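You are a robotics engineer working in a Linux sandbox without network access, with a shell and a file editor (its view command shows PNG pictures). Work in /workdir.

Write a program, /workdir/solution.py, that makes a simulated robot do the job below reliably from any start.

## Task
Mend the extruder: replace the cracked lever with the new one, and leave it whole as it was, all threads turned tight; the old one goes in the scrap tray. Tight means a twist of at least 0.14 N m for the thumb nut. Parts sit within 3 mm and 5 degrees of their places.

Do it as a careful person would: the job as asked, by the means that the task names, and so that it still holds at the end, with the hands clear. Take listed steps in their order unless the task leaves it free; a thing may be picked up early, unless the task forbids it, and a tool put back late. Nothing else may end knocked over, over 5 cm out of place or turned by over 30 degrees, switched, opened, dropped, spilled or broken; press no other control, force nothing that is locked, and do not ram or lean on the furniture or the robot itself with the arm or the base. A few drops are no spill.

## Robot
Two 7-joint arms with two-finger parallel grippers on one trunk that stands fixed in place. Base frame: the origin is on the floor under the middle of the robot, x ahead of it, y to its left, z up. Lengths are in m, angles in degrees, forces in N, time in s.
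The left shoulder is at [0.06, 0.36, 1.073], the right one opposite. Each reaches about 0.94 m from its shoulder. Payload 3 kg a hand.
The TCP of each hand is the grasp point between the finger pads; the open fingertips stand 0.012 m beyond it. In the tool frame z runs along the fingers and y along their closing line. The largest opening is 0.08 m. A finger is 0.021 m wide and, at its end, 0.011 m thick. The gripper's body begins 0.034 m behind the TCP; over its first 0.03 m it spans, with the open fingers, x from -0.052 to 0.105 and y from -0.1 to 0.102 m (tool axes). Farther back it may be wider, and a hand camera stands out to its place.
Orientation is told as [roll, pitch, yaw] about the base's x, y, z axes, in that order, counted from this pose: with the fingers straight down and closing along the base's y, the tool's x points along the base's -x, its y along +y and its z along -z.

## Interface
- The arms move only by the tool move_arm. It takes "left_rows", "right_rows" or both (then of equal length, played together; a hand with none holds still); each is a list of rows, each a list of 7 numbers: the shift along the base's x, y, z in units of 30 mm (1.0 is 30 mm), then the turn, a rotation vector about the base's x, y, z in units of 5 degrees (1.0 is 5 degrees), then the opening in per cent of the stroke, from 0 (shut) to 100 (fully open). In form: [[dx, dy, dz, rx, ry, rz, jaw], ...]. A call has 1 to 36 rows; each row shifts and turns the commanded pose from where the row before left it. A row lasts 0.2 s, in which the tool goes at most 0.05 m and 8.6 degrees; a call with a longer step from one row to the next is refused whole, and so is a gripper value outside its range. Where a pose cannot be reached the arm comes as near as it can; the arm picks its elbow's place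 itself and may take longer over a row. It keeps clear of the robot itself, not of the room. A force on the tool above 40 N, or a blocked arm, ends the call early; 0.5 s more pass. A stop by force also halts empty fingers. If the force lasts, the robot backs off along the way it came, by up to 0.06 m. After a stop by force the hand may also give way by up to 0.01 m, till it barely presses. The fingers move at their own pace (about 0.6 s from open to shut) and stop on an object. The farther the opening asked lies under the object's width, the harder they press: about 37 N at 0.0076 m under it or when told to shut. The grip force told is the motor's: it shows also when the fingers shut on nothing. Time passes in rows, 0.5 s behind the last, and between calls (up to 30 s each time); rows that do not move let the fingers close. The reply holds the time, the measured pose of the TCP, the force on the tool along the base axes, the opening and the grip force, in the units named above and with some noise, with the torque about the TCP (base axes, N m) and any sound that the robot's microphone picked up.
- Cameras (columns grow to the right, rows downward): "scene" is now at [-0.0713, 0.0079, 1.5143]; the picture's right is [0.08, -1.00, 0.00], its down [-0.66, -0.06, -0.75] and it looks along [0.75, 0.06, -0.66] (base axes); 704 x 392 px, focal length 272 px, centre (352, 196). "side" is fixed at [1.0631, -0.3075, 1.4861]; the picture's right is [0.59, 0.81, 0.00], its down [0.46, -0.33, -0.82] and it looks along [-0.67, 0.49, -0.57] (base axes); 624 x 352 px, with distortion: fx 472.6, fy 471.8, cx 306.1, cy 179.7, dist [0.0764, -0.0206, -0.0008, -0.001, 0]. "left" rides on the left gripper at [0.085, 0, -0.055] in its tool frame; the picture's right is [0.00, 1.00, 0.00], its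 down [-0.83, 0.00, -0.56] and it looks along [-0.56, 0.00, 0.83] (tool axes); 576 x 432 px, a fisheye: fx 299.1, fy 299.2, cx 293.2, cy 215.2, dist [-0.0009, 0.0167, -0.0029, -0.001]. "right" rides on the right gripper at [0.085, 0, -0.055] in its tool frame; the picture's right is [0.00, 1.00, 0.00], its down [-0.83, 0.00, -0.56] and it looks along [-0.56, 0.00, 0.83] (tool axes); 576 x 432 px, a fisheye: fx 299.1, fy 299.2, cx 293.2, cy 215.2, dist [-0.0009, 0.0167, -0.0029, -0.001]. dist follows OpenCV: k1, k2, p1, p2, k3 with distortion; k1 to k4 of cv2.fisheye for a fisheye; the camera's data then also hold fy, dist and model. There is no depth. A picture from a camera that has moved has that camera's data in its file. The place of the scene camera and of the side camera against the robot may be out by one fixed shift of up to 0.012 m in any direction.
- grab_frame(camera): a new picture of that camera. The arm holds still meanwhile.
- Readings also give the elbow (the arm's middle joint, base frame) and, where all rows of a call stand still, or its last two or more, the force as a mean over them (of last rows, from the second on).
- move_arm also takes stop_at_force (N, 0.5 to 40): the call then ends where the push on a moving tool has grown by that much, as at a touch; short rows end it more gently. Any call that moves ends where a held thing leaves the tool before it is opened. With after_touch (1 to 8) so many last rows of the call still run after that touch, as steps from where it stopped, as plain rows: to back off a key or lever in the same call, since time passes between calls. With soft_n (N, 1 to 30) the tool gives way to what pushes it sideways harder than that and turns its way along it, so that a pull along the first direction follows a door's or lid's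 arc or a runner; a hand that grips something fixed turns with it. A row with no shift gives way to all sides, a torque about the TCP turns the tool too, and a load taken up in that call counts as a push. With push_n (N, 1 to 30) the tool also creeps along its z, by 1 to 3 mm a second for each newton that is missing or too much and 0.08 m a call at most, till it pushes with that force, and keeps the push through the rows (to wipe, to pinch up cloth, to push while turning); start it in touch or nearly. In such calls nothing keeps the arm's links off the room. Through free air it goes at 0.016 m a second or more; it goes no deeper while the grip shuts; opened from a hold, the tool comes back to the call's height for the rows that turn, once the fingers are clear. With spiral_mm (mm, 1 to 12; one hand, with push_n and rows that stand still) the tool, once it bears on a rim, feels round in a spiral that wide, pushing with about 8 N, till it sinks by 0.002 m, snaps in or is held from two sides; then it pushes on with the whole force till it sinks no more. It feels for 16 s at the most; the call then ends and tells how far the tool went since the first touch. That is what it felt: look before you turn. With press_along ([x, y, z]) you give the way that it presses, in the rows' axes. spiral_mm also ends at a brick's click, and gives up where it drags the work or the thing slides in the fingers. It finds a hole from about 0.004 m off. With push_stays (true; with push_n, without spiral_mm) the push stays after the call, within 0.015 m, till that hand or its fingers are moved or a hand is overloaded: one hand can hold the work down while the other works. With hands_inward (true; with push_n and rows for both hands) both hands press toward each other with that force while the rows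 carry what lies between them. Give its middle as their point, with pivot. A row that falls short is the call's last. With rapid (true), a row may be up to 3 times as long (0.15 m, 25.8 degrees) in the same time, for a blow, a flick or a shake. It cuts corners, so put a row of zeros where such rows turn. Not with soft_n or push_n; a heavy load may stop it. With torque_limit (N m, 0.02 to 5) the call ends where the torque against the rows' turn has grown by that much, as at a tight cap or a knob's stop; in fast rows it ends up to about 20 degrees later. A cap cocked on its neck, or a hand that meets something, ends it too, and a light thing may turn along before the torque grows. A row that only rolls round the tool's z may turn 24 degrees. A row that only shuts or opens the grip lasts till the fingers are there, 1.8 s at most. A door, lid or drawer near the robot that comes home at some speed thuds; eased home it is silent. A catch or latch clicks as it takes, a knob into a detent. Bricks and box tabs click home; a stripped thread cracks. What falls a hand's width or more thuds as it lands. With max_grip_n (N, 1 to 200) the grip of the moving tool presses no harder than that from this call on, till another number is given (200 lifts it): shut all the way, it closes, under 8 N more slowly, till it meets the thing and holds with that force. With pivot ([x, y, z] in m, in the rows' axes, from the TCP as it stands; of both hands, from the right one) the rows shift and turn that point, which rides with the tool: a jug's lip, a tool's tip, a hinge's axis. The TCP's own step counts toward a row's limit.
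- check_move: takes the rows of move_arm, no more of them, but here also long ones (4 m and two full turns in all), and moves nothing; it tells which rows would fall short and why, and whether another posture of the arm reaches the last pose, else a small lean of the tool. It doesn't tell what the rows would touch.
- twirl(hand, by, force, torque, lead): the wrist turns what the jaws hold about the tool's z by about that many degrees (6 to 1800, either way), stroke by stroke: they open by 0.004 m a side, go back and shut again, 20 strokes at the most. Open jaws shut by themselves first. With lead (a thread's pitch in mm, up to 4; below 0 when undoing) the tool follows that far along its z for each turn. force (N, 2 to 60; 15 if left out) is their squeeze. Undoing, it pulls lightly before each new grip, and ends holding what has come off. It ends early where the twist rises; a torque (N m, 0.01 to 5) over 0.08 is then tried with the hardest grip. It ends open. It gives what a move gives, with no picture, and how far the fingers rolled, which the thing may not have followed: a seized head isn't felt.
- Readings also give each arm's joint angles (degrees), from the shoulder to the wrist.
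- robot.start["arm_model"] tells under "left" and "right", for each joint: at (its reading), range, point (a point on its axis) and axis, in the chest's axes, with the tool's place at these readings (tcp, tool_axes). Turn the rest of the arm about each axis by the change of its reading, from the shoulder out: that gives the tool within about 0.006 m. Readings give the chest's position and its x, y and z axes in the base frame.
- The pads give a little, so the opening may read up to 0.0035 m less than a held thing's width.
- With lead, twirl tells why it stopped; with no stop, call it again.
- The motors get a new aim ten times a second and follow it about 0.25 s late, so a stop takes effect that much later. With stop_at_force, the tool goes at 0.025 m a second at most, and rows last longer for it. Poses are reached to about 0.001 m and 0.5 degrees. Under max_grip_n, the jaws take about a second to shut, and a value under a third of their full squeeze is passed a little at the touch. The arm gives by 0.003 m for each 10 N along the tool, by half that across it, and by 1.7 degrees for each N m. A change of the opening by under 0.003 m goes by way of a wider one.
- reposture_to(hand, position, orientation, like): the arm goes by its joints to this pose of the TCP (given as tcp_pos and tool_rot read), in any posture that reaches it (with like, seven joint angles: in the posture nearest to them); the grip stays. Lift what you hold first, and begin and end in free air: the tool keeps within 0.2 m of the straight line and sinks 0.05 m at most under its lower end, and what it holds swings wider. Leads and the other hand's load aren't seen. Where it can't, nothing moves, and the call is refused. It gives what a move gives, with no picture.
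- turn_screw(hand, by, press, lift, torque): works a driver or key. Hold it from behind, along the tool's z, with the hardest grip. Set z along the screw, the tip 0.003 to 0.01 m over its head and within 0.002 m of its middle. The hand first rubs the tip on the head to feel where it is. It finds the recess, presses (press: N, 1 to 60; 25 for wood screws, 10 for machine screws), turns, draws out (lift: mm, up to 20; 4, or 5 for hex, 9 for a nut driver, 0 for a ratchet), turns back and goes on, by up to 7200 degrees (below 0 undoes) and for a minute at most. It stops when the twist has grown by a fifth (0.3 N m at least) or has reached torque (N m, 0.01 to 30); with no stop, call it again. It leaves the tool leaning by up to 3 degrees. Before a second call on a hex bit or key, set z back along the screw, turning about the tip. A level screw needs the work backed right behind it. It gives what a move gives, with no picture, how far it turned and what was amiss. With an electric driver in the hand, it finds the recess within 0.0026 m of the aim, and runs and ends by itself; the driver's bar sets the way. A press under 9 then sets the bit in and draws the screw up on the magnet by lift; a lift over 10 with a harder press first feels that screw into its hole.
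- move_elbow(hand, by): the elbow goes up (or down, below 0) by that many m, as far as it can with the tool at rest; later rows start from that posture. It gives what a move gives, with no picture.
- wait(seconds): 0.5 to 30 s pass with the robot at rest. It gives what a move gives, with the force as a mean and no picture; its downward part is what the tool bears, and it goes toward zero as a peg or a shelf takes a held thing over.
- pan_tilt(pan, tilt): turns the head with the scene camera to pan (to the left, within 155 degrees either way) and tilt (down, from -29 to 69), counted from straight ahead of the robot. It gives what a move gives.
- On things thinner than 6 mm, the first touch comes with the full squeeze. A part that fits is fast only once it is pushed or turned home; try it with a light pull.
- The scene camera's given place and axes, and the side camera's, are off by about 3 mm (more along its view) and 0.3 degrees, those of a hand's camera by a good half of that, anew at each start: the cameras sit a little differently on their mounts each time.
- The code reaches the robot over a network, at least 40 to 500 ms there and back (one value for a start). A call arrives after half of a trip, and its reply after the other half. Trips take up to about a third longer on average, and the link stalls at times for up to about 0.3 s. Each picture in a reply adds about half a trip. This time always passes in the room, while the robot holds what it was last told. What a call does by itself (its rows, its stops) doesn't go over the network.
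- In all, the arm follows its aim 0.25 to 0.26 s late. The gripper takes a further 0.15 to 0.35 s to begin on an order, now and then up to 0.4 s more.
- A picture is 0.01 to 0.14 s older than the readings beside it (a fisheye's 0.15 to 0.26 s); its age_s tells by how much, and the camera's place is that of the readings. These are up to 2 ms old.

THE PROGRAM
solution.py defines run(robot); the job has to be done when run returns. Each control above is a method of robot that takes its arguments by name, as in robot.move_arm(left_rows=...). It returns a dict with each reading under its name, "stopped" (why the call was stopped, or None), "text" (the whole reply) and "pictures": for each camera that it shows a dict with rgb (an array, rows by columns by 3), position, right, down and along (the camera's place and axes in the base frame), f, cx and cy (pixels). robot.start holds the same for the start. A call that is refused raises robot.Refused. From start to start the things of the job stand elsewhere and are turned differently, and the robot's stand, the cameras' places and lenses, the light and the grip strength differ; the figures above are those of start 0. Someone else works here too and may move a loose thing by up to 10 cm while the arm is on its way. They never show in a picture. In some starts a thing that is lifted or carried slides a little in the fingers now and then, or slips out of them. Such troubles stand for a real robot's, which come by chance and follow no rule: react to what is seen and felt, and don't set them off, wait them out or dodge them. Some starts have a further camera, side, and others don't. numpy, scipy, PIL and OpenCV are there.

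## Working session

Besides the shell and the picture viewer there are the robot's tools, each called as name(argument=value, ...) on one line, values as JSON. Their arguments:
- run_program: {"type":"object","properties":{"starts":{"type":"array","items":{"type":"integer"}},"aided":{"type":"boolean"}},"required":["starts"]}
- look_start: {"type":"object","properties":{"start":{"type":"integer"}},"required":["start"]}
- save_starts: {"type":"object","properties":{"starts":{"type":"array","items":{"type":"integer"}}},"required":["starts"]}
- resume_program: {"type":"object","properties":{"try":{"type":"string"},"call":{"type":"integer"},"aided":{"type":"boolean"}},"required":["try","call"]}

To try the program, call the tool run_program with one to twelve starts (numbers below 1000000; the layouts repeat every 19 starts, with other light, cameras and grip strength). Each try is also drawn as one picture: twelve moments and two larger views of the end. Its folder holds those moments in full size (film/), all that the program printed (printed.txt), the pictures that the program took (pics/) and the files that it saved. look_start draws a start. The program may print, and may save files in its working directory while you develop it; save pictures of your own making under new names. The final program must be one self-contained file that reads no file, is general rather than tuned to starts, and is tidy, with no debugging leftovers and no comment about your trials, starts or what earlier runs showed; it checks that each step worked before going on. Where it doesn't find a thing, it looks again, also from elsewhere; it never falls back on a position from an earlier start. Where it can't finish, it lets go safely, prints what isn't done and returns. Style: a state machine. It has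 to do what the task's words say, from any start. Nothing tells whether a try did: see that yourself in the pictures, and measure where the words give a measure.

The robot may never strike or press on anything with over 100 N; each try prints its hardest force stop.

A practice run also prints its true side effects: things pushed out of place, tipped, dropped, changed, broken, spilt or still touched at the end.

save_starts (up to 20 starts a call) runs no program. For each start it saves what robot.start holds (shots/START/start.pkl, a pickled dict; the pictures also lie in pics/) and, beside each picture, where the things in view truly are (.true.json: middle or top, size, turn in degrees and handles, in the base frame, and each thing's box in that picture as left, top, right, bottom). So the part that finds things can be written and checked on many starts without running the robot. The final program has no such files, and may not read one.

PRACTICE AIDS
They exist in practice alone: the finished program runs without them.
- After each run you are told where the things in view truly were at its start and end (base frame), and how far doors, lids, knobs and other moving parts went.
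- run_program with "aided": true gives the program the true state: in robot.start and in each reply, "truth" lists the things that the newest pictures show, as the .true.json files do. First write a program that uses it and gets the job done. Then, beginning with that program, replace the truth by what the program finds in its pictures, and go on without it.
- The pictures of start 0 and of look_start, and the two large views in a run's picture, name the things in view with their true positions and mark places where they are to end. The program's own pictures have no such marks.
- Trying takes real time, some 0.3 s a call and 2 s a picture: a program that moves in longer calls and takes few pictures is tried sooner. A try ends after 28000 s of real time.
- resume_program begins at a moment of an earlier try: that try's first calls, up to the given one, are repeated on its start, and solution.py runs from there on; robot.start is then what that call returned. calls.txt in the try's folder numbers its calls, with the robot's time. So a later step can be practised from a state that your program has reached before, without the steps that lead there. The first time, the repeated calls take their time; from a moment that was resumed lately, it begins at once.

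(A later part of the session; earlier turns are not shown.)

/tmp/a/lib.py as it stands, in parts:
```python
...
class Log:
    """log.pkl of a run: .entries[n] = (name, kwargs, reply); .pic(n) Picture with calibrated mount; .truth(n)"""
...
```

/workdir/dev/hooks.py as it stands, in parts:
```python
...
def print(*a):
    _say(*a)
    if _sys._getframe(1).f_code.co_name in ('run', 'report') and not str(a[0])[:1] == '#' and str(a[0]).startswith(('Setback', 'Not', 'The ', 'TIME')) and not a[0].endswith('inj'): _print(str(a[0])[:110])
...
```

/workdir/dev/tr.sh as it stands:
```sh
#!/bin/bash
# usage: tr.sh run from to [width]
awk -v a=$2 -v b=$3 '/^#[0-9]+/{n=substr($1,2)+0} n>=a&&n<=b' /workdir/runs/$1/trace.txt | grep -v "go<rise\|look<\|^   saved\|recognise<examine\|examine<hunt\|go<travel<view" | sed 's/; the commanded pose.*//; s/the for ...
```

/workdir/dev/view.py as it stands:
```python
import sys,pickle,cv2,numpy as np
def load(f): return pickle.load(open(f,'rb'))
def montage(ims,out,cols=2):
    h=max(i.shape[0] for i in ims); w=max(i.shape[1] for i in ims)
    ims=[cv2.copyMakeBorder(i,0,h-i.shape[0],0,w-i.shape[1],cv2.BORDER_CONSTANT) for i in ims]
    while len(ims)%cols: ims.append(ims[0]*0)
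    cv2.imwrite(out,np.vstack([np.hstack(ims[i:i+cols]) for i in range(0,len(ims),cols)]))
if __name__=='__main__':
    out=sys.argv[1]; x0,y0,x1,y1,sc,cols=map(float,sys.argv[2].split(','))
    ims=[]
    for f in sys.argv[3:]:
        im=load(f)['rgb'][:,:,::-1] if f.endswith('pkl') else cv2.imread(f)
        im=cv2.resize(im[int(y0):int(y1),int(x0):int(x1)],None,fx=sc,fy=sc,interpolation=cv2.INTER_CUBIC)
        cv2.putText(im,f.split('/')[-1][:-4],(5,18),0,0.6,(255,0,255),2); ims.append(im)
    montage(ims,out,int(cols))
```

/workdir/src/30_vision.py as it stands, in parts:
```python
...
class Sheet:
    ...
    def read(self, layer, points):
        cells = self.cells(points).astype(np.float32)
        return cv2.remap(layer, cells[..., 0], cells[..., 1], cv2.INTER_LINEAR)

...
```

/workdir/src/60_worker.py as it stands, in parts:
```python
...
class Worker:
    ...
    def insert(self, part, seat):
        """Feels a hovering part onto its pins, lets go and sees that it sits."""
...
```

run_program(starts=[64,44,66], aided=true)

```text
start 64: the program ran to its end; ended at 1062 s after 502 calls; force stops 0; side effects: none; picture: runs/026_start64/film.png
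truly, at the start (base frame, m): new lever middle [0.711, 0.047, 0.906], turned -43.0 degrees; extruder cover middle [0.631, 0.119, 0.975], turned -135.0 degrees; thumb nut middle [0.641, 0.151, 0.979], turned -135.0 degrees; thumb nut middle [0.598, 0.109, 0.979], turned -135.0 degrees; cracked lever middle [0.627, 0.097, 0.96], turned -135.0 degrees; scrap tray top [0.547, 0.018, 0.904], turned -9.0 degrees; scrap tray middle [0.547, 0.018, 0.911], turned -9.0 degrees; cleaning cloth middle [0.76, -0.155, 0.901]; glass cleaner bottle trigger middle [0.843, -0.346, 1.08], turned to -0.0 degrees (shut 0.0, open 20.0); printed cube middle [0.795, 0.004, 0.91], turned 13.0 degrees; printed cube middle [0.838, -0.039, 0.91], turned 50.0 degrees; glass cleaner bottle middle [0.856, -0.318, 1.012], turned 65.0 degrees; printed knob middle [0.902, -0.088, 0.913], turned 87.0 degrees; sanding block middle [0.863, 0.028, 0.915], turned -55.0 degrees; printed block middle [0.919, -0.212, 0.917], turned -135.0 degrees
truly, at the end (base frame, m): new lever middle [0.711, 0.047, 0.906], turned -43.0 degrees; extruder cover middle [0.631, 0.119, 0.975], turned -135.0 degrees; drive gear middle [0.628, 0.122, 0.96], turned -135.0 degrees; thumb nut middle [0.641, 0.151, 0.979], turned -162.0 degrees; thumb nut middle [0.598, 0.109, 0.979], turned -158.0 degrees; cracked lever middle [0.627, 0.097, 0.96], turned -135.0 degrees; scrap tray top [0.547, 0.018, 0.904], turned -9.0 degrees; measuring jug middle [0.637, -0.65, 1.032], turned 15.0 degrees
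truly, parts that move: glass cleaner bottle trigger turns from 0 (shut) to 20 (open) degrees: -0 at the start, -0 to -0 on the way, -0 at the end
DROP #101
  found #122 uv [-91. -31.   6.] lean 180 
  tipped #141 180 -> 180
  tipped #158 112 -> 90
  tipped #177 90 -> 90
  tipped #195 30 -> 0
DROP #210
  found #231 uv [-72. -27.  10.] lean 89 
  tipped #249 30 -> 0
DROP #263
  found #284 uv [-141.   25.    6.] lean 180 
  tipped #302 112 -> 90
  tipped #322 90 -> 90
  tipped #340 30 -> 0
DROP #354
  found #375 uv [-124.   70.    6.] lean 180 
  tipped #392 180 -> 180
  tipped #409 112 -> 90
  tipped #431 90 -> 90
  tipped #451 30 -> 0
Not done: put the cracked lever in the scrap tray; fit the new lever; refit the cover; inspect the work

start 44: the program ran to its end; ended at 1055 s after 496 calls; force stops 0; side effects: none; picture: runs/026_start44/film.png
truly, at the start (base frame, m): new lever middle [0.467, -0.15, 0.906], turned -44.0 degrees; extruder cover middle [0.595, -0.058, 0.975], turned -135.0 degrees; drive gear middle [0.593, -0.055, 0.96], turned -135.0 degrees; thumb nut middle [0.605, -0.025, 0.979], turned -135.0 degrees; thumb nut middle [0.563, -0.068, 0.979], turned -135.0 degrees; cracked lever middle [0.592, -0.08, 0.96], turned -135.0 degrees; scrap tray top [0.602, -0.165, 0.904], turned -138.0 degrees; glass cleaner bottle trigger middle [0.807, -0.523, 1.08], turned to -0.0 degrees (shut 0.0, open 20.0); cleaning cloth middle [0.725, -0.332, 0.901]; scrap tray middle [0.602, -0.165, 0.911], turned -138.0 degrees; glass cleaner bottle middle [0.82, -0.495, 1.012], turned 65.0 degrees; printed cube middle [0.76, -0.173, 0.91], turned 13.0 degrees; printed cube middle [0.803, -0.216, 0.91], turned 50.0 degrees; printed knob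 middle [0.866, -0.265, 0.913], turned 87.0 degrees; printed block middle [0.884, -0.389, 0.917], turned -135.0 degrees; sanding block middle [0.827, -0.148, 0.915], turned -55.0 degrees
truly, at the end (base frame, m): new lever middle [0.467, -0.15, 0.906], turned -44.0 degrees; extruder cover middle [0.595, -0.058, 0.975], turned -135.0 degrees; thumb nut middle [0.605, -0.025, 0.979], turned -78.0 degrees; thumb nut middle [0.563, -0.068, 0.979], turned -156.0 degrees; cracked lever middle [0.592, -0.08, 0.96], turned -135.0 degrees; scrap tray top [0.602, -0.165, 0.904], turned -138.0 degrees
truly, parts that move: glass cleaner bottle trigger turns from 0 (shut) to 20 (open) degrees: -0 at the start, -0 to -0 on the way, -0 at the end
DROP #112
  found #133 uv [-129.   41.    6.] lean 0 
DROP #147
  found #168 uv [-85.  93.  10.] lean 90 
  tipped #188 90 -> lost
  found #206 uv [-64. 129.   9.] lean 78 
Setback (tighten the thumb nuts): the thumb nut is not where it was
  found #230 uv [-63. 128.  10.] lean 90 
Setback (tighten the thumb nuts): the thumb nut does not come to rest there
  found #273 uv [-118.  -46.   10.] lean 90 
  tipped #314 42 -> 0
DROP #329
  found #351 uv [-116.   60.    6.] lean 0 
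DROP #365
  found #386 uv [-83.  42.  10.] lean 90 
Setback (tighten the thumb nuts): the thumb nut is not where it was
  found #410 uv [-83.  42.  10.] lean 90 
  tipped #442 30 -> 0
Not done: put the cracked lever in the scrap tray; fit the new lever; refit the cover; inspect the work

start 66: the program ran to its end; ended at 342 s after 169 calls; force stops 1, the hardest at 60 N; side effects: none; picture: runs/026_start66/film.png
truly, at the start (base frame, m): new lever middle [0.58, 0.118, 0.906], turned -108.0 degrees; extruder cover middle [0.631, 0.048, 0.975], turned -135.0 degrees; thumb nut middle [0.641, 0.081, 0.979], turned -135.0 degrees; thumb nut middle [0.598, 0.038, 0.979], turned -135.0 degrees; cracked lever middle [0.627, 0.026, 0.96], turned -135.0 degrees; scrap tray top [0.639, -0.074, 0.904], turned -143.0 degrees; scrap tray middle [0.639, -0.074, 0.911], turned -143.0 degrees; cleaning cloth middle [0.76, -0.226, 0.901]; glass cleaner bottle trigger middle [0.843, -0.417, 1.08], turned to -0.0 degrees (shut 0.0, open 20.0); printed cube middle [0.796, -0.067, 0.91], turned 13.0 degrees; glass cleaner bottle middle [0.856, -0.389, 1.012], turned 65.0 degrees
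truly, at the end (base frame, m): new lever middle [0.58, 0.118, 0.906], turned -108.0 degrees; extruder cover middle [0.631, 0.048, 0.975], turned -135.0 degrees; drive gear middle [0.628, 0.051, 0.96], turned -135.0 degrees; thumb nut middle [0.588, -0.011, 0.906], turned -41.0 degrees; thumb nut middle [0.598, 0.038, 0.979], turned -157.0 degrees; cracked lever middle [0.628, 0.026, 0.96], turned -134.0 degrees; scrap tray top [0.639, -0.074, 0.904], turned -143.0 degrees
truly, parts that move: glass cleaner bottle trigger turns from 0 (shut) to 20 (open) degrees: -0 at the start, -0 to -0 on the way, -0 at the end
DROP #106
  found #131 uv [72. 12.  6.] lean 180 
Setback (tighten the thumb nuts): the left arm did not arrive
Setback (tighten the thumb nuts): the left arm did not arrive
Setback (tighten the thumb nuts): the left arm did not arrive
Setback (tighten the thumb nuts): stopped in row 6 (right hand): the force on the tool passed its limit at 60 
Setback (tighten the thumb nuts): there is no way to move the thumb nut
Setback (tighten the thumb nuts): there is no way to move the thumb nut
Setback (tighten the thumb nuts): there is no way to move the thumb nut
Setback (tighten the thumb nuts): there is no way to move the thumb nut
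Setback (tighten the thumb nuts): there is no way to move the thumb nut
Setback (tighten the thumb nuts): there is no way to move the thumb nut
Setback (tighten the thumb nuts): there is no way to move the thumb nut
Not done: put the cracked lever in the scrap tray; fit the new lever; refit the cover; tighten the thumb nuts;
```

```bash
cd /workdir; dev/tr.sh 026_start66 129 170 260 | grep -v "fit "
```

```text
 plan direct thumb nut 0.3s cost inf None
 plan stopover thumb nut 0.4s cost inf None
 plan direct thumb nut 0.2s cost inf None
 plan direct thumb nut 0.2s cost inf None
 plan stopover thumb nut 0.4s cost inf None
#133 243.6 L raise_elbow<travel<drag | [ 627.9 -18.3 1025.1] [0.1, 0.2, -10.3] F[1.3, 0.6, 0.2] T0.01 g0.1/28 j7 49 !left hand out of reach, approached as far as the arm can: row 1
#134 245.5 L go<travel<drag n21 d[-42.55 5.73 0.14] r-140 | [ 618.6 -14.3 1025.9] [0.0, 5.7, -43.9] F[-0.1, 0.7, 0.2] T-0.03 g0.1/27 j7 21 !left hand out of reach, approached as far as the arm can: row 6 (row 6: joint 1 at its end (1 is at the shoulder); short
#135 246.4 L go<travel<drag n16 d[-33.25 1.73 -0.66] r-106 | [ 618.3 -13.5 1025.6] [0.0, 5.7, -44.8] F[0.3, -0.7, 0.8] T-0.04 g0.1/27 j7 20 !left hand out of reach, approached as far as the arm can: row 1 (row 1: joint 1 at its end (1 is at the shoulder); shor
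Setback (tighten the thumb nuts): the left arm did not arrive
Recover
#136 247.5 L shift<set_fingers<recover n1 d[0. 0. 0.] r0 | [ 618.2 -13.6 1025.6] [0.0, 5.7, -45.3] F[0.19, 0.18, -0.14] T0.02 g6.0/0 j7 20
Tighten the thumb nuts
 plan direct thumb nut 0.2s cost inf None
 plan stopover thumb nut 0.3s cost inf None
 plan direct thumb nut 0.2s cost inf None
 plan direct thumb nut 0.2s cost inf None
 plan stopover thumb nut 0.4s cost inf None
#137 252.1 L raise_elbow<travel<drag | [ 618.3 -13.8 1025.8] [0.0, 5.8, -45.3] F[-0.1, -0.6, -0.1] T0.03 g6.0/0 j7 19 !left hand out of reach, approached as far as the arm can: row 1
#138 253.4 L go<travel<drag n16 d[-32.95 1.23 -0.56] r-105 | [ 618.1 -13.2 1025.5] [0.0, 6.5, -46.3] F[-0.3, 0.5, 0.6] T0.02 g0.1/27 j7 18 !left hand out of reach, approached as far as the arm can: row 1 (row 1: joint 1 at its end (1 is at the shoulder); short
#139 254.3 L go<travel<drag n15 d[-32.75 0.63 -0.26] r-104 | [ 618. -12. 1025.9] [0.0, 6.5, -47.3] F[0.7, 1.0, 1.0] T-0.02 g0.1/27 j7 17 !left hand out of reach, approached as far as the arm can: row 1 (row 1: joint 1 at its end (1 is at the shoulder); short b
Setback (tighten the thumb nuts): the left arm did not arrive
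Recover
#140 255.6 L shift<set_fingers<recover n1 d[0. 0. 0.] r0 | [ 617.9 -12. 1025.9] [0.0, 6.5, -47.3] F[-0.09, -0.04, 0.09] T0.0 g5.6/0 j7 17
Tighten the thumb nuts
 plan direct thumb nut 0.2s cost inf None
 plan stopover thumb nut 0.4s cost inf None
 plan direct thumb nut 0.2s cost inf None
 plan direct thumb nut 0.2s cost inf None
 plan stopover thumb nut 0.4s cost inf None
#141 260.3 L raise_elbow<travel<drag | [ 617.9 -12. 1025.9] [0.0, 6.5, -47.3] F[-0.4, 0.2, -0.3] T0.04 g5.6/0 j7 17 !left hand out of reach, approached as far as the arm can: row 1
#142 261.7 L go<travel<drag n15 d[-32.55 -0.57 -0.66] r-103 | [ 618.2 -11. 1026. ] [0.0, 6.5, -48.7] F[-0.1, 0.6, -0.3] T-0.02 g0.2/28 j7 16 !left hand out of reach, approached as far as the arm can: row 1 (row 1: joint 1 at its end (1 is at the shoulder); sho
#143 262.5 L go<travel<drag n15 d[-32.85 -1.57 -0.76] r-101 | [ 618.2 -11. 1026. ] [0.0, 6.5, -49.7] F[-0.1, -0.6, 0.2] T0.01 g0.2/27 j7 15 !left hand out of reach, approached as far as the arm can: row 1 (row 1: joint 1 at its end (1 is at the shoulder); shor
Setback (tighten the thumb nuts): the left arm did not arrive
Recover
#144 264.2 L shift<set_fingers<recover n1 d[0. 0. 0.] r0 | [ 618.2 -11. 1026. ] [0.0, 6.5, -49.6] F[-0.18, -0.02, 0.0] T0.01 g6.0/0 j7 15
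Tighten the thumb nuts
 plan direct thumb nut 0.2s cost inf None
 plan stopover thumb nut 0.4s cost inf None
 plan direct thumb nut 0.2s cost inf None
 plan direct thumb nut 0.2s cost inf None
 plan stopover thumb nut 0.4s cost inf None
#145 268.7 L raise_elbow<park<use | [ 618.2 -11. 1025.9] [0.0, 6.5, -49.6] F[-0.6, 0.0, -0.2] T-0.01 g6.0/0 j7 15 !left hand out of reach, approached as far as the arm can: row 1
#146 272.2 L go<park<use n14 d[-228.37 411.11 227.1 ] r50 | [ 390. 399.6 1252.3] [-0.3, 0.1, 0.1] F[0.0, -0.6, -0.4] T0.0 g6.0/0 j7 47
 calibrated right q 0.86 mount [-0.39 2.38 4.14 0.04 0.17 0.17] extruder [ 630.53 48.01 900.18 -0. -0. -135.17] from [ 631.25 48.27 900.24 -0. -0. -135.19]
#164 299.6 R raise_elbow<travel<drag | [ 611.6 42.1 1028.1] [0.0, 0.0, -160.0] F[-0.5, -0.3, 0.1] T0.01 g79.9/0 j7 -157 !right hand out of reach, approached as far as the arm can: row 1
#165 301.2 R go<travel<drag n5 d[-26.25 -54.67 -2.92] r10 | [ 585.9 -12.6 1025.2] [0.2, 25.1, -149.9] F[0.3, 0.0, -1.8] T0.01 g0.2/26 j7 -167
#166 303.2 R go<travel<drag n6 d[ -0.55 0.03 -85.61] r-0 | [586.1 -11.4 973.3] [0.3, 26.8, -149.7] F[-0.2, -0.1, 1.3] T-0.01 g8.2/5 j7 -158 STOP stopped in row 6 (right hand): the force on the tool passed its limit at 60 N (the readings are from after the
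 TRUE cracked lever ((0.627, 0.026, 0.96), -134.0, 0)
Setback (tighten the thumb nuts): stopped in row 6 (right hand): the force on the tool passed its limit at 60 N (the readings are from after the stop)
Recover
#167 304.6 R shift<set_fingers<recover n1 d[0. 0. 0.] r0 | [586.8 -12.4 969.3] [0.6, 26.6, -149.7] F[-1.22, -0.42, -0.21] T0.0 g13.9/0 j7 -158
Tighten the thumb nuts
 plan direct thumb nut 0.2s cost inf None
 plan stopover thumb nut 0.4s cost inf None
 plan direct thumb nut 0.2s cost inf None
 plan direct thumb nut 0.2s cost inf None
 plan stopover thumb nut 0.4s cost inf None
Setback (tighten the thumb nuts): there is no way to move the thumb nut
Recover
Tighten the thumb nuts
 plan direct thumb nut 0.2s cost inf None
 plan stopover thumb nut 0.4s cost inf None
 plan direct thumb nut 0.2s cost inf None
 plan direct thumb nut 0.3s cost inf None
 plan stopover thumb nut 0.3s cost inf None
Setback (tighten the thumb nuts): there is no way to move the thumb nut
Recover
Tighten the thumb nuts
 plan direct thumb nut 0.2s cost inf None
 plan stopover thumb nut 0.3s cost inf None
 plan direct thumb nut 0.2s cost inf None
 plan direct thumb nut 0.2s cost inf None
 plan stopover thumb nut 0.3s cost inf None
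Setback (tighten the thumb nuts): there is no way to move the thumb nut
Recover
Tighten the thumb nuts
 plan direct thumb nut 0.2s cost inf None
 plan stopover thumb nut 0.3s cost inf None
 plan direct thumb nut 0.2s cost inf None
 plan direct thumb nut 0.2s cost inf None
 plan stopover thumb nut 0.3s cost inf None
Setback (tighten the thumb nuts): there is no way to move the thumb nut
Recover
Tighten the thumb nuts
 plan direct thumb nut 0.2s cost inf None
 plan stopover thumb nut 0.3s cost inf None
 plan direct thumb nut 0.2s cost inf None
 plan direct thumb nut 0.2s cost inf None
 plan stopover thumb nut 0.4s cost inf None
Setback (tighten the thumb nuts): there is no way to move the thumb nut
Recover
Tighten the thumb nuts
 plan direct thumb nut 0.2s cost inf None
 plan stopover thumb nut 0.4s cost inf None
 plan direct thumb nut 0.3s cost inf None
 plan direct thumb nut 0.2s cost inf None
 plan stopover thumb nut 0.5s cost inf None
Setback (tighten the thumb nuts): there is no way to move the thumb nut
Recover
Tighten the thumb nuts
 plan direct thumb nut 0.2s cost inf None
 plan stopover thumb nut 0.5s cost inf None
 plan direct thumb nut 0.2s cost inf None
 plan direct thumb nut 0.3s cost inf None
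 plan stopover thumb nut 0.5s cost inf None
Setback (tighten the thumb nuts): there is no way to move the thumb nut
Recover
Withdraw
#169 342.1 R go<park<withdraw n29 d[-196.83 -388.29 225.4 ] r-210 | [ 389.2 -400.1 1253.8] [0.3, -0.1, 0.0] F[-0.1, 0.3, 0.2] T-0.01 g13.9/0 j7 -16
Done
.
```

```bash
cd /workdir; dev/tr.sh 026_start44 180 262 200 | grep -v "view<\|view_by" | cut -c1-170 | head -90
```

```text
#180 370.4 R carry<hover n6 d[ 6.08 -39.46 4.57] r6 | [ 725.5 -101.9 939.5] [-0.1, -0.1, 179.7] F[0.5, 0.1, -0.5] T0.03 g19.6/41 j7 -150
 TRUE thumb nut ((0.726, -0.102, 0.934), 90.0, 90)
 fit check_hold<hover grey q 0.73 e 0.6 at [ 724.96 -101.87 934.29] yaw 89.7 lean 90.0 moved [-0.79 -0.02 -0.17 0.01 -0.02 -0.03]
 fit check_hold<hover grey q 0.79 e 0.7 at [ 725.98 -101.86 935.1 ] yaw 89.7 lean 89.5 moved [ 0.28 -0.03 -0.98 0.03 -0.51 -0.02]
#183 374.1 R put<_put_told n5 d[ 2.27 -0.78 -19.1 ] r0 | [ 728.5 -104.4 921.1] [-0.1, -0.1, -179.8] F[-0.1, -0.2, 0.2] T0.01 g19.6/40 j7 -150
#184 376.4 R shift<sink<put n6 d[ 0. 0. -7.19] r0 | [ 729.1 -103.6 915.6] [-0.1, 0.0, -179.8] F[-0.6, 0.1, -0.9] T-0.02 g19.6/41 j7 -150 STOP stopped in row 6 (right hand
 TRUE thumb nut ((0.73, -0.104, 0.91), 90.0, 90)
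#185 377.7 R shift<set_fingers<let_go n1 d[0. 0. 0.] r0 | [ 729.1 -103.7 915.5] [-0.1, 0.0, -179.8] F[-0.27, -0.15, 0.16] T0.02 g25.8/0 j7 -150
#186 379.2 R shift<let_go<put n4 d[ 0. 0. 28.] r0 | [ 728.7 -102.3 942.3] [-0.1, 0.0, -179.8] F[0.4, -0.4, -0.5] T0.03 g25.8/0 j7 -150
 fit recognise<sight<put grey q 0.56 e 0.1 at [ 729.76 -103.34 910.17] yaw 89.6 lean 90.0 moved [ 0.9 0.23 -0.02 0. 0. -0.42]
 fit recognise<sight<put grey q 0.48 e -0.1 at [ 729.1 -103.33 910.15] yaw -90.4 lean 90.0 moved [ 0.24 0.24 -0.04 0. -0. -0.42]
 fit recognise<sight<put grey q 0.26 e -0.6 at [ 725.78 -103. 906.21] yaw 28.8 lean 180.0 moved [ 0.13 -0.01 0. -0.01 0. 0.51]
 fit recognise<sight<put grey q 0.25 e -0.6 at [ 724.78 -103.58 906.21] yaw -152.0 lean 0.0 moved [-0.86 -0.59 -0. 0. -0. -0.31]
 fit recognise<sight<put grey q 0.25 e -0.6 at [ 724.9 -103.44 906.21] yaw -0.4 lean 0.0 moved [ 0.05 -0.04 -0. 0. -0. -0.28]
 fit recognise<sight<put grey q 0.27 e -0.5 at [ 725.73 -103.24 906.2 ] yaw 179.7 lean 180.0 moved [ 0.88 0.17 -0.01 -0. -0. -0.15]
 fit recognise<sight<put grey q 0.26 e -0.6 at [ 725.56 -102.96 906.18] yaw -0.4 lean 180.0 moved [ 0.24 0.12 -0.01 -0. -0. -0.11]
 fit recognise<sight<put grey q 0.24 e -0.6 at [ 724.77 -103.43 906.2 ] yaw 179.5 lean 0.0 moved [-0.55 -0.35 0. 0. -0. -0.16]
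 plan direct thumb nut 0.2s cost inf None
 plan stopover thumb nut 0.4s cost inf None
 plan direct thumb nut 0.2s cost inf None
 plan direct thumb nut 0.1s cost 8.6 right grip [0. 5.88 7.2 ] lean [-0. 78.47 0. ] yaw 90 -> uv [-118.16 -21.58 10.19] 165
#208 440.2 R go<travel<take n3 d[ 37.8 -13.83 1.3 ] r22 | [ 732.3 -101.7 1025.9] [-0.6, 0.2, -178.0] F[-1.2, -0.6, 0.1] T-0.01 g30.4/0 j7 -152
#209 442.1 R go<travel<take n6 d[ -0.6 -1.53 -82.51] r-0 | [ 730. -104.7 944.2] [-0.6, 0.1, -178.8] F[0.5, 0.5, -0.1] T-0.02 g30.4/0 j7 -150
 fit recognise<sight<take grey q 0.57 e 0.2 at [ 730.04 -103.31 909.42] yaw 90.0 lean 78.4 moved [-1.66 -0.14 0.03 0. 0. -1.67]
 fit recognise<sight<take grey q 0.39 e -0.3 at [ 729.15 -103.2 909.41] yaw -88.2 lean 101.6 moved [-2.56 -0.04 0.01 -0. 0.01 0.11]
 fit recognise<sight<take grey q 0.31 e -0.5 at [ 726.01 -103.44 906.2 ] yaw -0.7 lean 180.0 moved [ 0.2 -0.22 -0. 0. -0. -0.21]
 fit recognise<sight<take grey q 0.28 e -0.5 at [ 725.09 -103.14 906.21] yaw 179.9 lean 0.0 moved [-0.72 0.08 0.01 -0. -0. 0.35]
 fit recognise<sight<take grey q 0.30 e -0.5 at [ 725.85 -103.03 906.21] yaw 26.9 lean 180.0 moved [ 0.01 0.01 0. -0.01 0. 0. ]
 fit recognise<sight<take grey q 0.25 e -0.6 at [ 725.27 -103.37 906.22] yaw -154.0 lean 0.0 moved [-0.57 -0.33 0.01 -0.01 0. -0.91]
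 fit recognise<sight<take grey q 0.28 e -0.5 at [ 725.01 -103.3 906.21] yaw -0.9 lean 0.0 moved [-0. 0.06 -0. -0. -0. -0.24]
 fit recognise<sight<take grey q 0.31 e -0.5 at [ 725.96 -103.33 906.21] yaw 179.2 lean 180.0 moved [ 0.95 0.03 -0. 0. -0. -0.11]
Setback (tighten the thumb nuts): the thumb nut is not where it was
Recover
Tighten the thumb nuts
 plan direct thumb nut 0.2s cost inf None
 plan stopover thumb nut 0.5s cost inf None
 plan direct thumb nut 0.3s cost inf None
 plan direct thumb nut 0.4s cost 10.3 right grip [ 0. -6. 6.] lean [ 0. 90. 0.] yaw -90 -> uv [-140.82 -44.17 11.14] 15
#232 513.8 R go<travel<take n20 d[ 37.01 -15.69 -0.3 ] r-159 | [ 730.4 -105.4 1026.6] [0.2, 0.0, 0.6] F[0.0, 0.1, -0.4] T0.0 g30.2/0 j7 21
#233 515.7 R go<travel<take n6 d[ -0.09 2.01 -82.45] r-0 | [ 732.6 -104. 942.9] [-0.2, -0.1, 0.7] F[0.5, 0.7, -0.3] T0.01 g30.2/0 j7 22
 fit recognise<sight<take grey q 0.88 e 1.0 at [ 730.28 -103.3 910.11] yaw 90.8 lean 90.0 moved [-0.03 0.09 -0.04 -0. -0.01 0.23]
 fit recognise<sight<take grey q 0.63 e 0.3 at [ 731.13 -103.3 910.14] yaw -89.5 lean 90.0 moved [ 0.82 0.09 -0. -0. -0.01 -0.04]
#236 518.3 R go<take n1 d[-2.12 0.4 1.11] r-0 | [ 729.7 -102.3 944.6] [-0.2, -0.1, 0.8] F[0.2, -0.3, 0.2] T-0.01 g30.2/0 j7 22
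#237 520.2 R go<take n6 d[ 0.58 -1. -28.49] r-0 | [ 728.9 -105.5 916.3] [0.3, -0.1, 0.8] F[-0.4, 0.1, 0.2] T0.01 g30.2/0 j7 22
#238 521.4 R shift<align<take n2 d[1.38 2.2 0. ] r0 | [ 731.1 -103.2 915.3] [0.2, -0.1, 0.8] F[-0.4, 0.2, 0.1] T0.02 g30.2/0 j7 22
#239 522.5 R shift<align<take n2 d[-0.82 -0.1 0. ] r0 | [ 730. -103.2 916.3] [0.3, -0.1, 0.8] F[0.2, -0.6, 0.3] T0.0 g30.2/0 j7 22
#240 523.8 R shift<set_fingers<take n1 d[0. 0. 0.] r0 | [ 729.9 -103.2 916.2] [0.3, -0.1, 0.8] F[0.03, 0.34, 0.16] T-0.07 g19.6/41 j7 22
#241 525.2 R shift<take n4 d[ 0. 0. 20.] r0 | [ 729.9 -101.8 936.5] [0.3, -0.1, 0.7] F[0.8, 1.0, 0.5] T0.0 g19.6/41 j7 22
 plan direct thumb nut 0.0s cost inf None
 plan stopover thumb nut 0.2s cost inf None
 plan direct thumb nut 0.0s cost inf None
 plan direct thumb nut 0.0s cost 5.9 right grip [ 0. -6.19 6.28] lean [ 0. 90. 0.] yaw -90 -> uv [-50.09 114.09 11.14] 165
#242 531.1 R carry<hover n18 d[-16.46 -4.69 4.19] r-61 | [ 713.5 -106.6 941.2] [-0.2, 48.3, -60.2] F[-0.4, -0.3, -0.1] T-0.03 g19.6/41 j7 58
 TRUE thumb nut ((0.711, -0.103, 0.937), -37.0, 42)
 fit check_hold<hover grey q 0.95 e 1.1 at [ 711.2 -102.84 936.52] yaw 30.0 lean 41.8 moved [-0.27 -0.09 0.21 0.01 -0.1 -0.02]
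 fit check_hold<hover grey q 0.98 e 1.1 at [ 711.25 -102.91 935.3 ] yaw 30.1 lean 42.0 moved [-1.23 -0.08 0.96 0.01 -0.25 -0.05]
#245 534.4 R put<_put_told n6 d[ 0.01 0.18 -20.16] r-0 | [ 714.4 -105.7 933.6] [-0.1, 48.2, -60.1] F[-0.5, 0.6, 1.0] T0.03 g19.6/41 j7 58 STOP stopped in row 4 (right han
 TRUE thumb nut ((0.712, -0.102, 0.93), -37.0, 42)
#246 535.6 R shift<sink<put n17 d[ 0. 0. -19.56] r0 | [ 713.2 -106.3 933.3] [0.0, 48.1, -60.0] F[-0.9, -0.4, 1.7] T-0.02 g19.6/41 j7 58 STOP stopped in row 3 (right hand)
 TRUE thumb nut ((0.711, -0.103, 0.929), -37.0, 42)
 TRUE thumb nut ((0.71, -0.103, 0.93), -37.0, 42)
 fit check_hold<put<_put_told grey q 0.97 e 1.1 at [ 710.42 -102.66 928.39] yaw 30.0 lean 42.0 moved [-0.41 0.03 0.17 -0.01 -0.09 0.01]
 fit check_hold<put<_put_told grey q 0.99 e 1.1 at [ 710.46 -102.72 927.35] yaw 30.0 lean 42.1 moved [-1.23 0.03 0.81 -0.03 -0.16 0.01]
#249 538.6 R shift<sink<put n16 d[ 0. 0. -19.04] r0 | [ 712.7 -106.2 933.4] [0.0, 48.2, -60.0] F[-0.6, 0.2, 1.2] T0.0 g19.6/41 j7 58 STOP stopped in row 3 (right hand): F
 TRUE thumb nut ((0.711, -0.102, 0.929), -37.0, 42)
Setback (tighten the thumb nuts): the thumb nut does not come to rest there
Recover
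#250 540.6 R shift<is_held_back<recover n6 d[0. 0. 8.] r0 | [ 714.5 -106.7 941. ] [-0.3, 48.3, -60.2] F[0.0, -0.1, -0.2] T0.04 g19.6/42 j7 58
Tighten the thumb nuts
 plan direct thumb nut 0.0s cost inf None
 plan stopover thumb nut 0.2s cost inf None
 plan direct thumb nut 0.0s cost inf None
 plan direct thumb nut 0.0s cost 11.3 right grip [ 0.07 -6.58 6.96] lean [-0.02 90.19 0. ] yaw -90 -> uv [-118.19 -44.2 10.01] -105
#251 548.7 R carry<lay_down<lay_down n29 d[-68.15 163.6 0.78] r90 | [644.3 55.9 941.9] [0.1, -0.2, 30.0] F[-0.2, 0.3, 0.3] T0.02 g19.6/41 j7 10
#252 554.2 R shift<lay_down<lay_down n34 d[ 0. 0. -40.] r0 | [644.8 56.9 915.7] [0.1, -0.1, 29.9] F[0.2, 0.3, -0.6] T-0.03 g19.6/41 j7 11 STOP stopped in row 24 (right ha
 TRUE thumb nut ((0.645, 0.057, 0.91), 120.0, 90)
#253 555.5 R shift<set_fingers<let_go n1 d[0. 0. 0.] r0 | [645. 57.3 915.8] [0.1, -0.1, 29.9] F[0.16, -0.23, 0.07] T-0.01 g25.8/0 j7 11
#254 557.1 R shift<let_go<lay_down n4 d[ 0. 0. 28.] r0 | [644.9 57. 944.3] [0.1, -0.1, 29.9] F[-0.6, 0.2, -0.3] T0.01 g25.8/0 j7 10
 TRUE thumb nut ((0.645, 0.058, 0.91), 120.0, 90)
```

```bash
cd /workdir; python3 - <<'E'
import sys; sys.path.insert(0,'/workdir/dev')
exec(open('/workdir/dev/lib.py').read())
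L=Log('026_start66')
print(L.entries[0][2]['arm_model']['left']['range'])
for n in list(range(104,137))+[146]:
    name,k,r=L.entries[n]
    if name in('move_arm','move_elbow'): print(n,name,r['left_tcp_pos'],r['left_tool_rot'],r['left_joint angles'],r['left_elbow'],[l[:300] for l in r['text'].split('\n') if 'reach' in l])
E
grep -c "raise_elbow" runs/02[0-6]*/trace.txt | tr '\n' ' '; grep -h "out of reach" runs/02[0-6]*/trace.txt | sed 's/^#[0-9]* [0-9.]* //; s/ n[0-9].*!/ /; s/ |.*!/ /' | cut -c1-150 | sort | uniq -c | sort -rn | head -20
```

```text
[[-164.0, 164.0], [-99.0, 99.0], [-164.0, 164.0], [6.0, 174.0], [-164.0, 164.0], [-33.0, 179.0], [-209.0, 119.0]]
105 move_arm [0.5234, -0.0139, 0.9715] [-0.4, -51.7, -6.0] [116.7, 40.7, -71.3, 140.2, 15.7, -10.2, 40.5] [0.03, 0.1247, 1.2942] []
106 move_arm [0.5231, -0.014, 0.9706] [-0.3, -51.6, -5.5] [116.9, 41.2, -71.4, 140.1, 16.0, -9.7, 40.9] [0.0276, 0.1203, 1.2949] []
107 move_arm [0.5232, -0.0139, 0.9706] [-0.4, -51.6, -5.5] [116.9, 41.2, -71.4, 140.1, 16.0, -9.7, 40.9] [0.0276, 0.1203, 1.2949] []
108 move_arm [0.5232, -0.0139, 0.9706] [-0.4, -51.6, -5.5] [116.9, 41.2, -71.4, 140.1, 16.0, -9.7, 40.9] [0.0276, 0.1203, 1.2949] []
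109 move_arm [0.5231, -0.0146, 1.0665] [-0.4, -51.5, -5.6] [132.1, 37.1, -90.1, 138.7, 15.2, 2.1, 34.9] [-0.0039, 0.1577, 1.3242] []
110 move_elbow [0.5233, -0.0147, 1.0663] [-0.4, -51.7, -5.5] [137.9, 10.0, -100.5, 131.7, -72.7, 18.1, 100.3] [0.0867, 0.2736, 1.3884] ['left hand out of reach, approached as far as the arm can: row 1']
111 move_arm [0.5294, -0.0139, 1.1009] [0.2, 0.1, 9.7] [154.5, -21.9, -107.1, 103.0, -22.1, 71.8, 63.1] [0.2227, 0.3477, 1.3571] []
114 move_arm [0.5296, -0.0142, 1.1009] [0.1, -0.1, -100.2] [148.9, -41.4, -91.1, 101.3, -42.1, 80.7, -34.5] [0.2812, 0.3976, 1.3111] []
117 move_elbow [0.5295, -0.0145, 1.1007] [-0.1, 0.1, -100.0] [161.2, -16.4, -116.6, 103.4, -15.6, 70.0, -50.9] [0.2012, 0.3281, 1.366] ['left hand out of reach, approached as far as the arm can: row 1']
118 move_arm [0.5296, -0.0142, 1.1006] [0.1, 0.1, 159.8] [149.0, -37.6, -93.6, 101.8, -38.3, 78.4, -136.7] [0.273, 0.3905, 1.3196] []
121 move_elbow [0.5298, -0.0141, 1.1003] [0.2, 0.0, 160.0] [161.0, -16.2, -116.7, 103.7, -15.2, 69.5, -151.2] [0.2041, 0.3294, 1.3648] ['left hand out of reach, approached as far as the arm can: row 1']
122 move_arm [0.5494, -0.0186, 1.0251] [-0.5, -0.3, -169.7] [162.4, -29.0, -116.2, 104.6, -28.7, 65.2, -113.5] [0.2626, 0.3457, 1.3326] []
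123 move_arm [0.5481, -0.0173, 1.0167] [0.2, 0.2, -169.9] [160.8, -30.0, -114.8, 106.2, -30.5, 63.5, -112.5] [0.2596, 0.3497, 1.3294] []
126 move_arm [0.5482, -0.0174, 1.0249] [0.2, 0.2, -169.9] [159.4, -30.6, -112.7, 105.6, -31.3, 64.9, -112.0] [0.2646, 0.3543, 1.3274] []
127 move_elbow [0.5481, -0.0174, 1.0246] [0.1, 0.1, -169.9] [160.8, -29.1, -114.7, 105.7, -29.4, 64.2, -113.2] [0.258, 0.3482, 1.3311] ['left hand out of reach, approached as far as the arm can: row 1']
128 move_arm [0.6291, -0.0169, 1.0261] [0.1, 0.1, -10.0] [163.7, -50.3, -108.2, 86.2, -48.2, 78.7, 48.9] [0.3309, 0.3605, 1.2541] []
129 move_arm [0.6277, -0.0185, 1.0157] [0.1, 0.2, -10.2] [163.8, -50.8, -108.7, 86.9, -48.6, 77.8, 49.1] [0.3315, 0.3533, 1.2512] []
132 move_arm [0.6279, -0.0183, 1.0252] [0.1, 0.1, -10.3] [163.8, -50.3, -108.2, 86.3, -48.1, 78.7, 48.7] [0.3289, 0.3555, 1.2546] []
133 move_elbow [0.6279, -0.0183, 1.0251] [0.1, 0.2, -10.3] [163.8, -50.3, -108.2, 86.3, -48.1, 78.7, 48.8] [0.3289, 0.3555, 1.2546] ['left hand out of reach, approached as far as the arm can: row 1']
134 move_arm [0.6186, -0.0143, 1.0259] [0.0, 5.7, -43.9] [163.6, -68.7, -89.9, 80.8, -66.9, 98.7, 21.4] [0.3658, 0.3642, 1.1886] ['left hand out of reach, approached as far as the arm can: row 6 (row 6: joint 1 at its end (1 is at the shoulder); short by 0.002 m and 5.0 degrees)']
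135 move_arm [0.6183, -0.0135, 1.0256] [0.0, 5.7, -44.8] [163.4, -68.7, -89.9, 81.0, -67.0, 98.7, 20.5] [0.3663, 0.3672, 1.187] ['left hand out of reach, approached as far as the arm can: row 1 (row 1: joint 1 at its end (1 is at the shoulder); short by 0.002 m and 6.0 degrees)']
136 move_arm [0.6182, -0.0136, 1.0256] [0.0, 5.7, -45.3] [163.4, -68.7, -89.8, 81.1, -67.0, 98.8, 20.0] [0.3663, 0.3672, 1.187] []
146 move_arm [0.39, 0.3996, 1.2523] [-0.3, 0.1, 0.1] [83.6, -74.4, -38.5, 123.0, -43.0, 118.8, 47.1] [0.0811, 0.6482, 1.2197] []
runs/020_start50/trace.txt:1 runs/020_start51/trace.txt:0 runs/020_start52/trace.txt:0 runs/020_start53/trace.txt:0 runs/020_start54/trace.txt:0 runs/020_start55/trace.txt:2 runs/020_start56/trace.txt:1 runs/020_start57/trace.txt:0 runs/020_start58/trace.txt:0 runs/020_start59/trace.txt:2 runs/020_start60/trace.txt:0 runs/020_start62/trace.txt:0 runs/021_start41/trace.txt:2 runs/021_start45/trace.txt:0 runs/021_start47/trace.txt:2 runs/021_start49/trace.txt:10 runs/022_start44/trace.txt:1 runs/022_start45/trace.txt:0 runs/022_start46/trace.txt:0 runs/022_start47/trace.txt:0 runs/022_start48/trace.txt:6 runs/022_start49/trace.txt:0 runs/022_start63/trace.txt:1 runs/022_start64/trace.txt:1 runs/022_start65/trace.txt:0 runs/022_start66/trace.txt:0 runs/022_start67/trace.txt:1 runs/022_start68/trace.txt:16 runs/024_start47/trace.txt:4 runs/025_start44/trace.txt:1 runs/025_start47/trace.txt:3 runs/025_start63/trace.txt:0 runs/025_start64/trace.txt:0 runs/026_start44/trace.txt:2 runs/026_start64/trace.txt:0 runs/026_start66/trace.txt:9      11 R raise_elbow<travel<view right hand out of reach, approached as far as the arm can: row 1
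      9 L raise_elbow<travel<view left hand out of reach, approached as far as the arm can: row 1
      8 R raise_elbow<travel<take right hand out of reach, approached as far as the arm can: row 1
      8 R raise_elbow<park<use right hand out of reach, approached as far as the arm can: row 1
      8 R raise_elbow<carry<hover right hand out of reach, approached as far as the arm can: row 1
      5 L go<travel<drag left hand out of reach, approached as far as the arm can: row 1 (row 1: joint 1 at its end (1 is at the shoulder); short by 0.002 m a
      4 L raise_elbow<travel<take left hand out of reach, approached as far as the arm can: row 1
      4 L raise_elbow<carry<hover left hand out of reach, approached as far as the arm can: row 1
      3 L raise_elbow<travel<drag left hand out of reach, approached as far as the arm can: row 1
      3 L raise_elbow<park<use left hand out of reach, approached as far as the arm can: row 1
      1 R raise_elbow<travel<drag right hand out of reach, approached as far as the arm can: row 1
      1 R raise_elbow<park<withdraw right hand out of reach, approached as far as the arm can: row 1
      1 R raise_elbow<park<hand_over right hand out of reach, approached as far as the arm can: row 1
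      1 L raise_elbow<travel<reach_for_nut left hand out of reach, approached as far as the arm can: row 1
      1 L raise_elbow<park<hand_over left hand out of reach, approached as far as the arm can: row 1
      1 L go<travel<drag left hand out of reach, approached as far as the arm can: row 6 (row 6: joint 1 at its end (1 is at the shoulder); short by 0.002 m a
```

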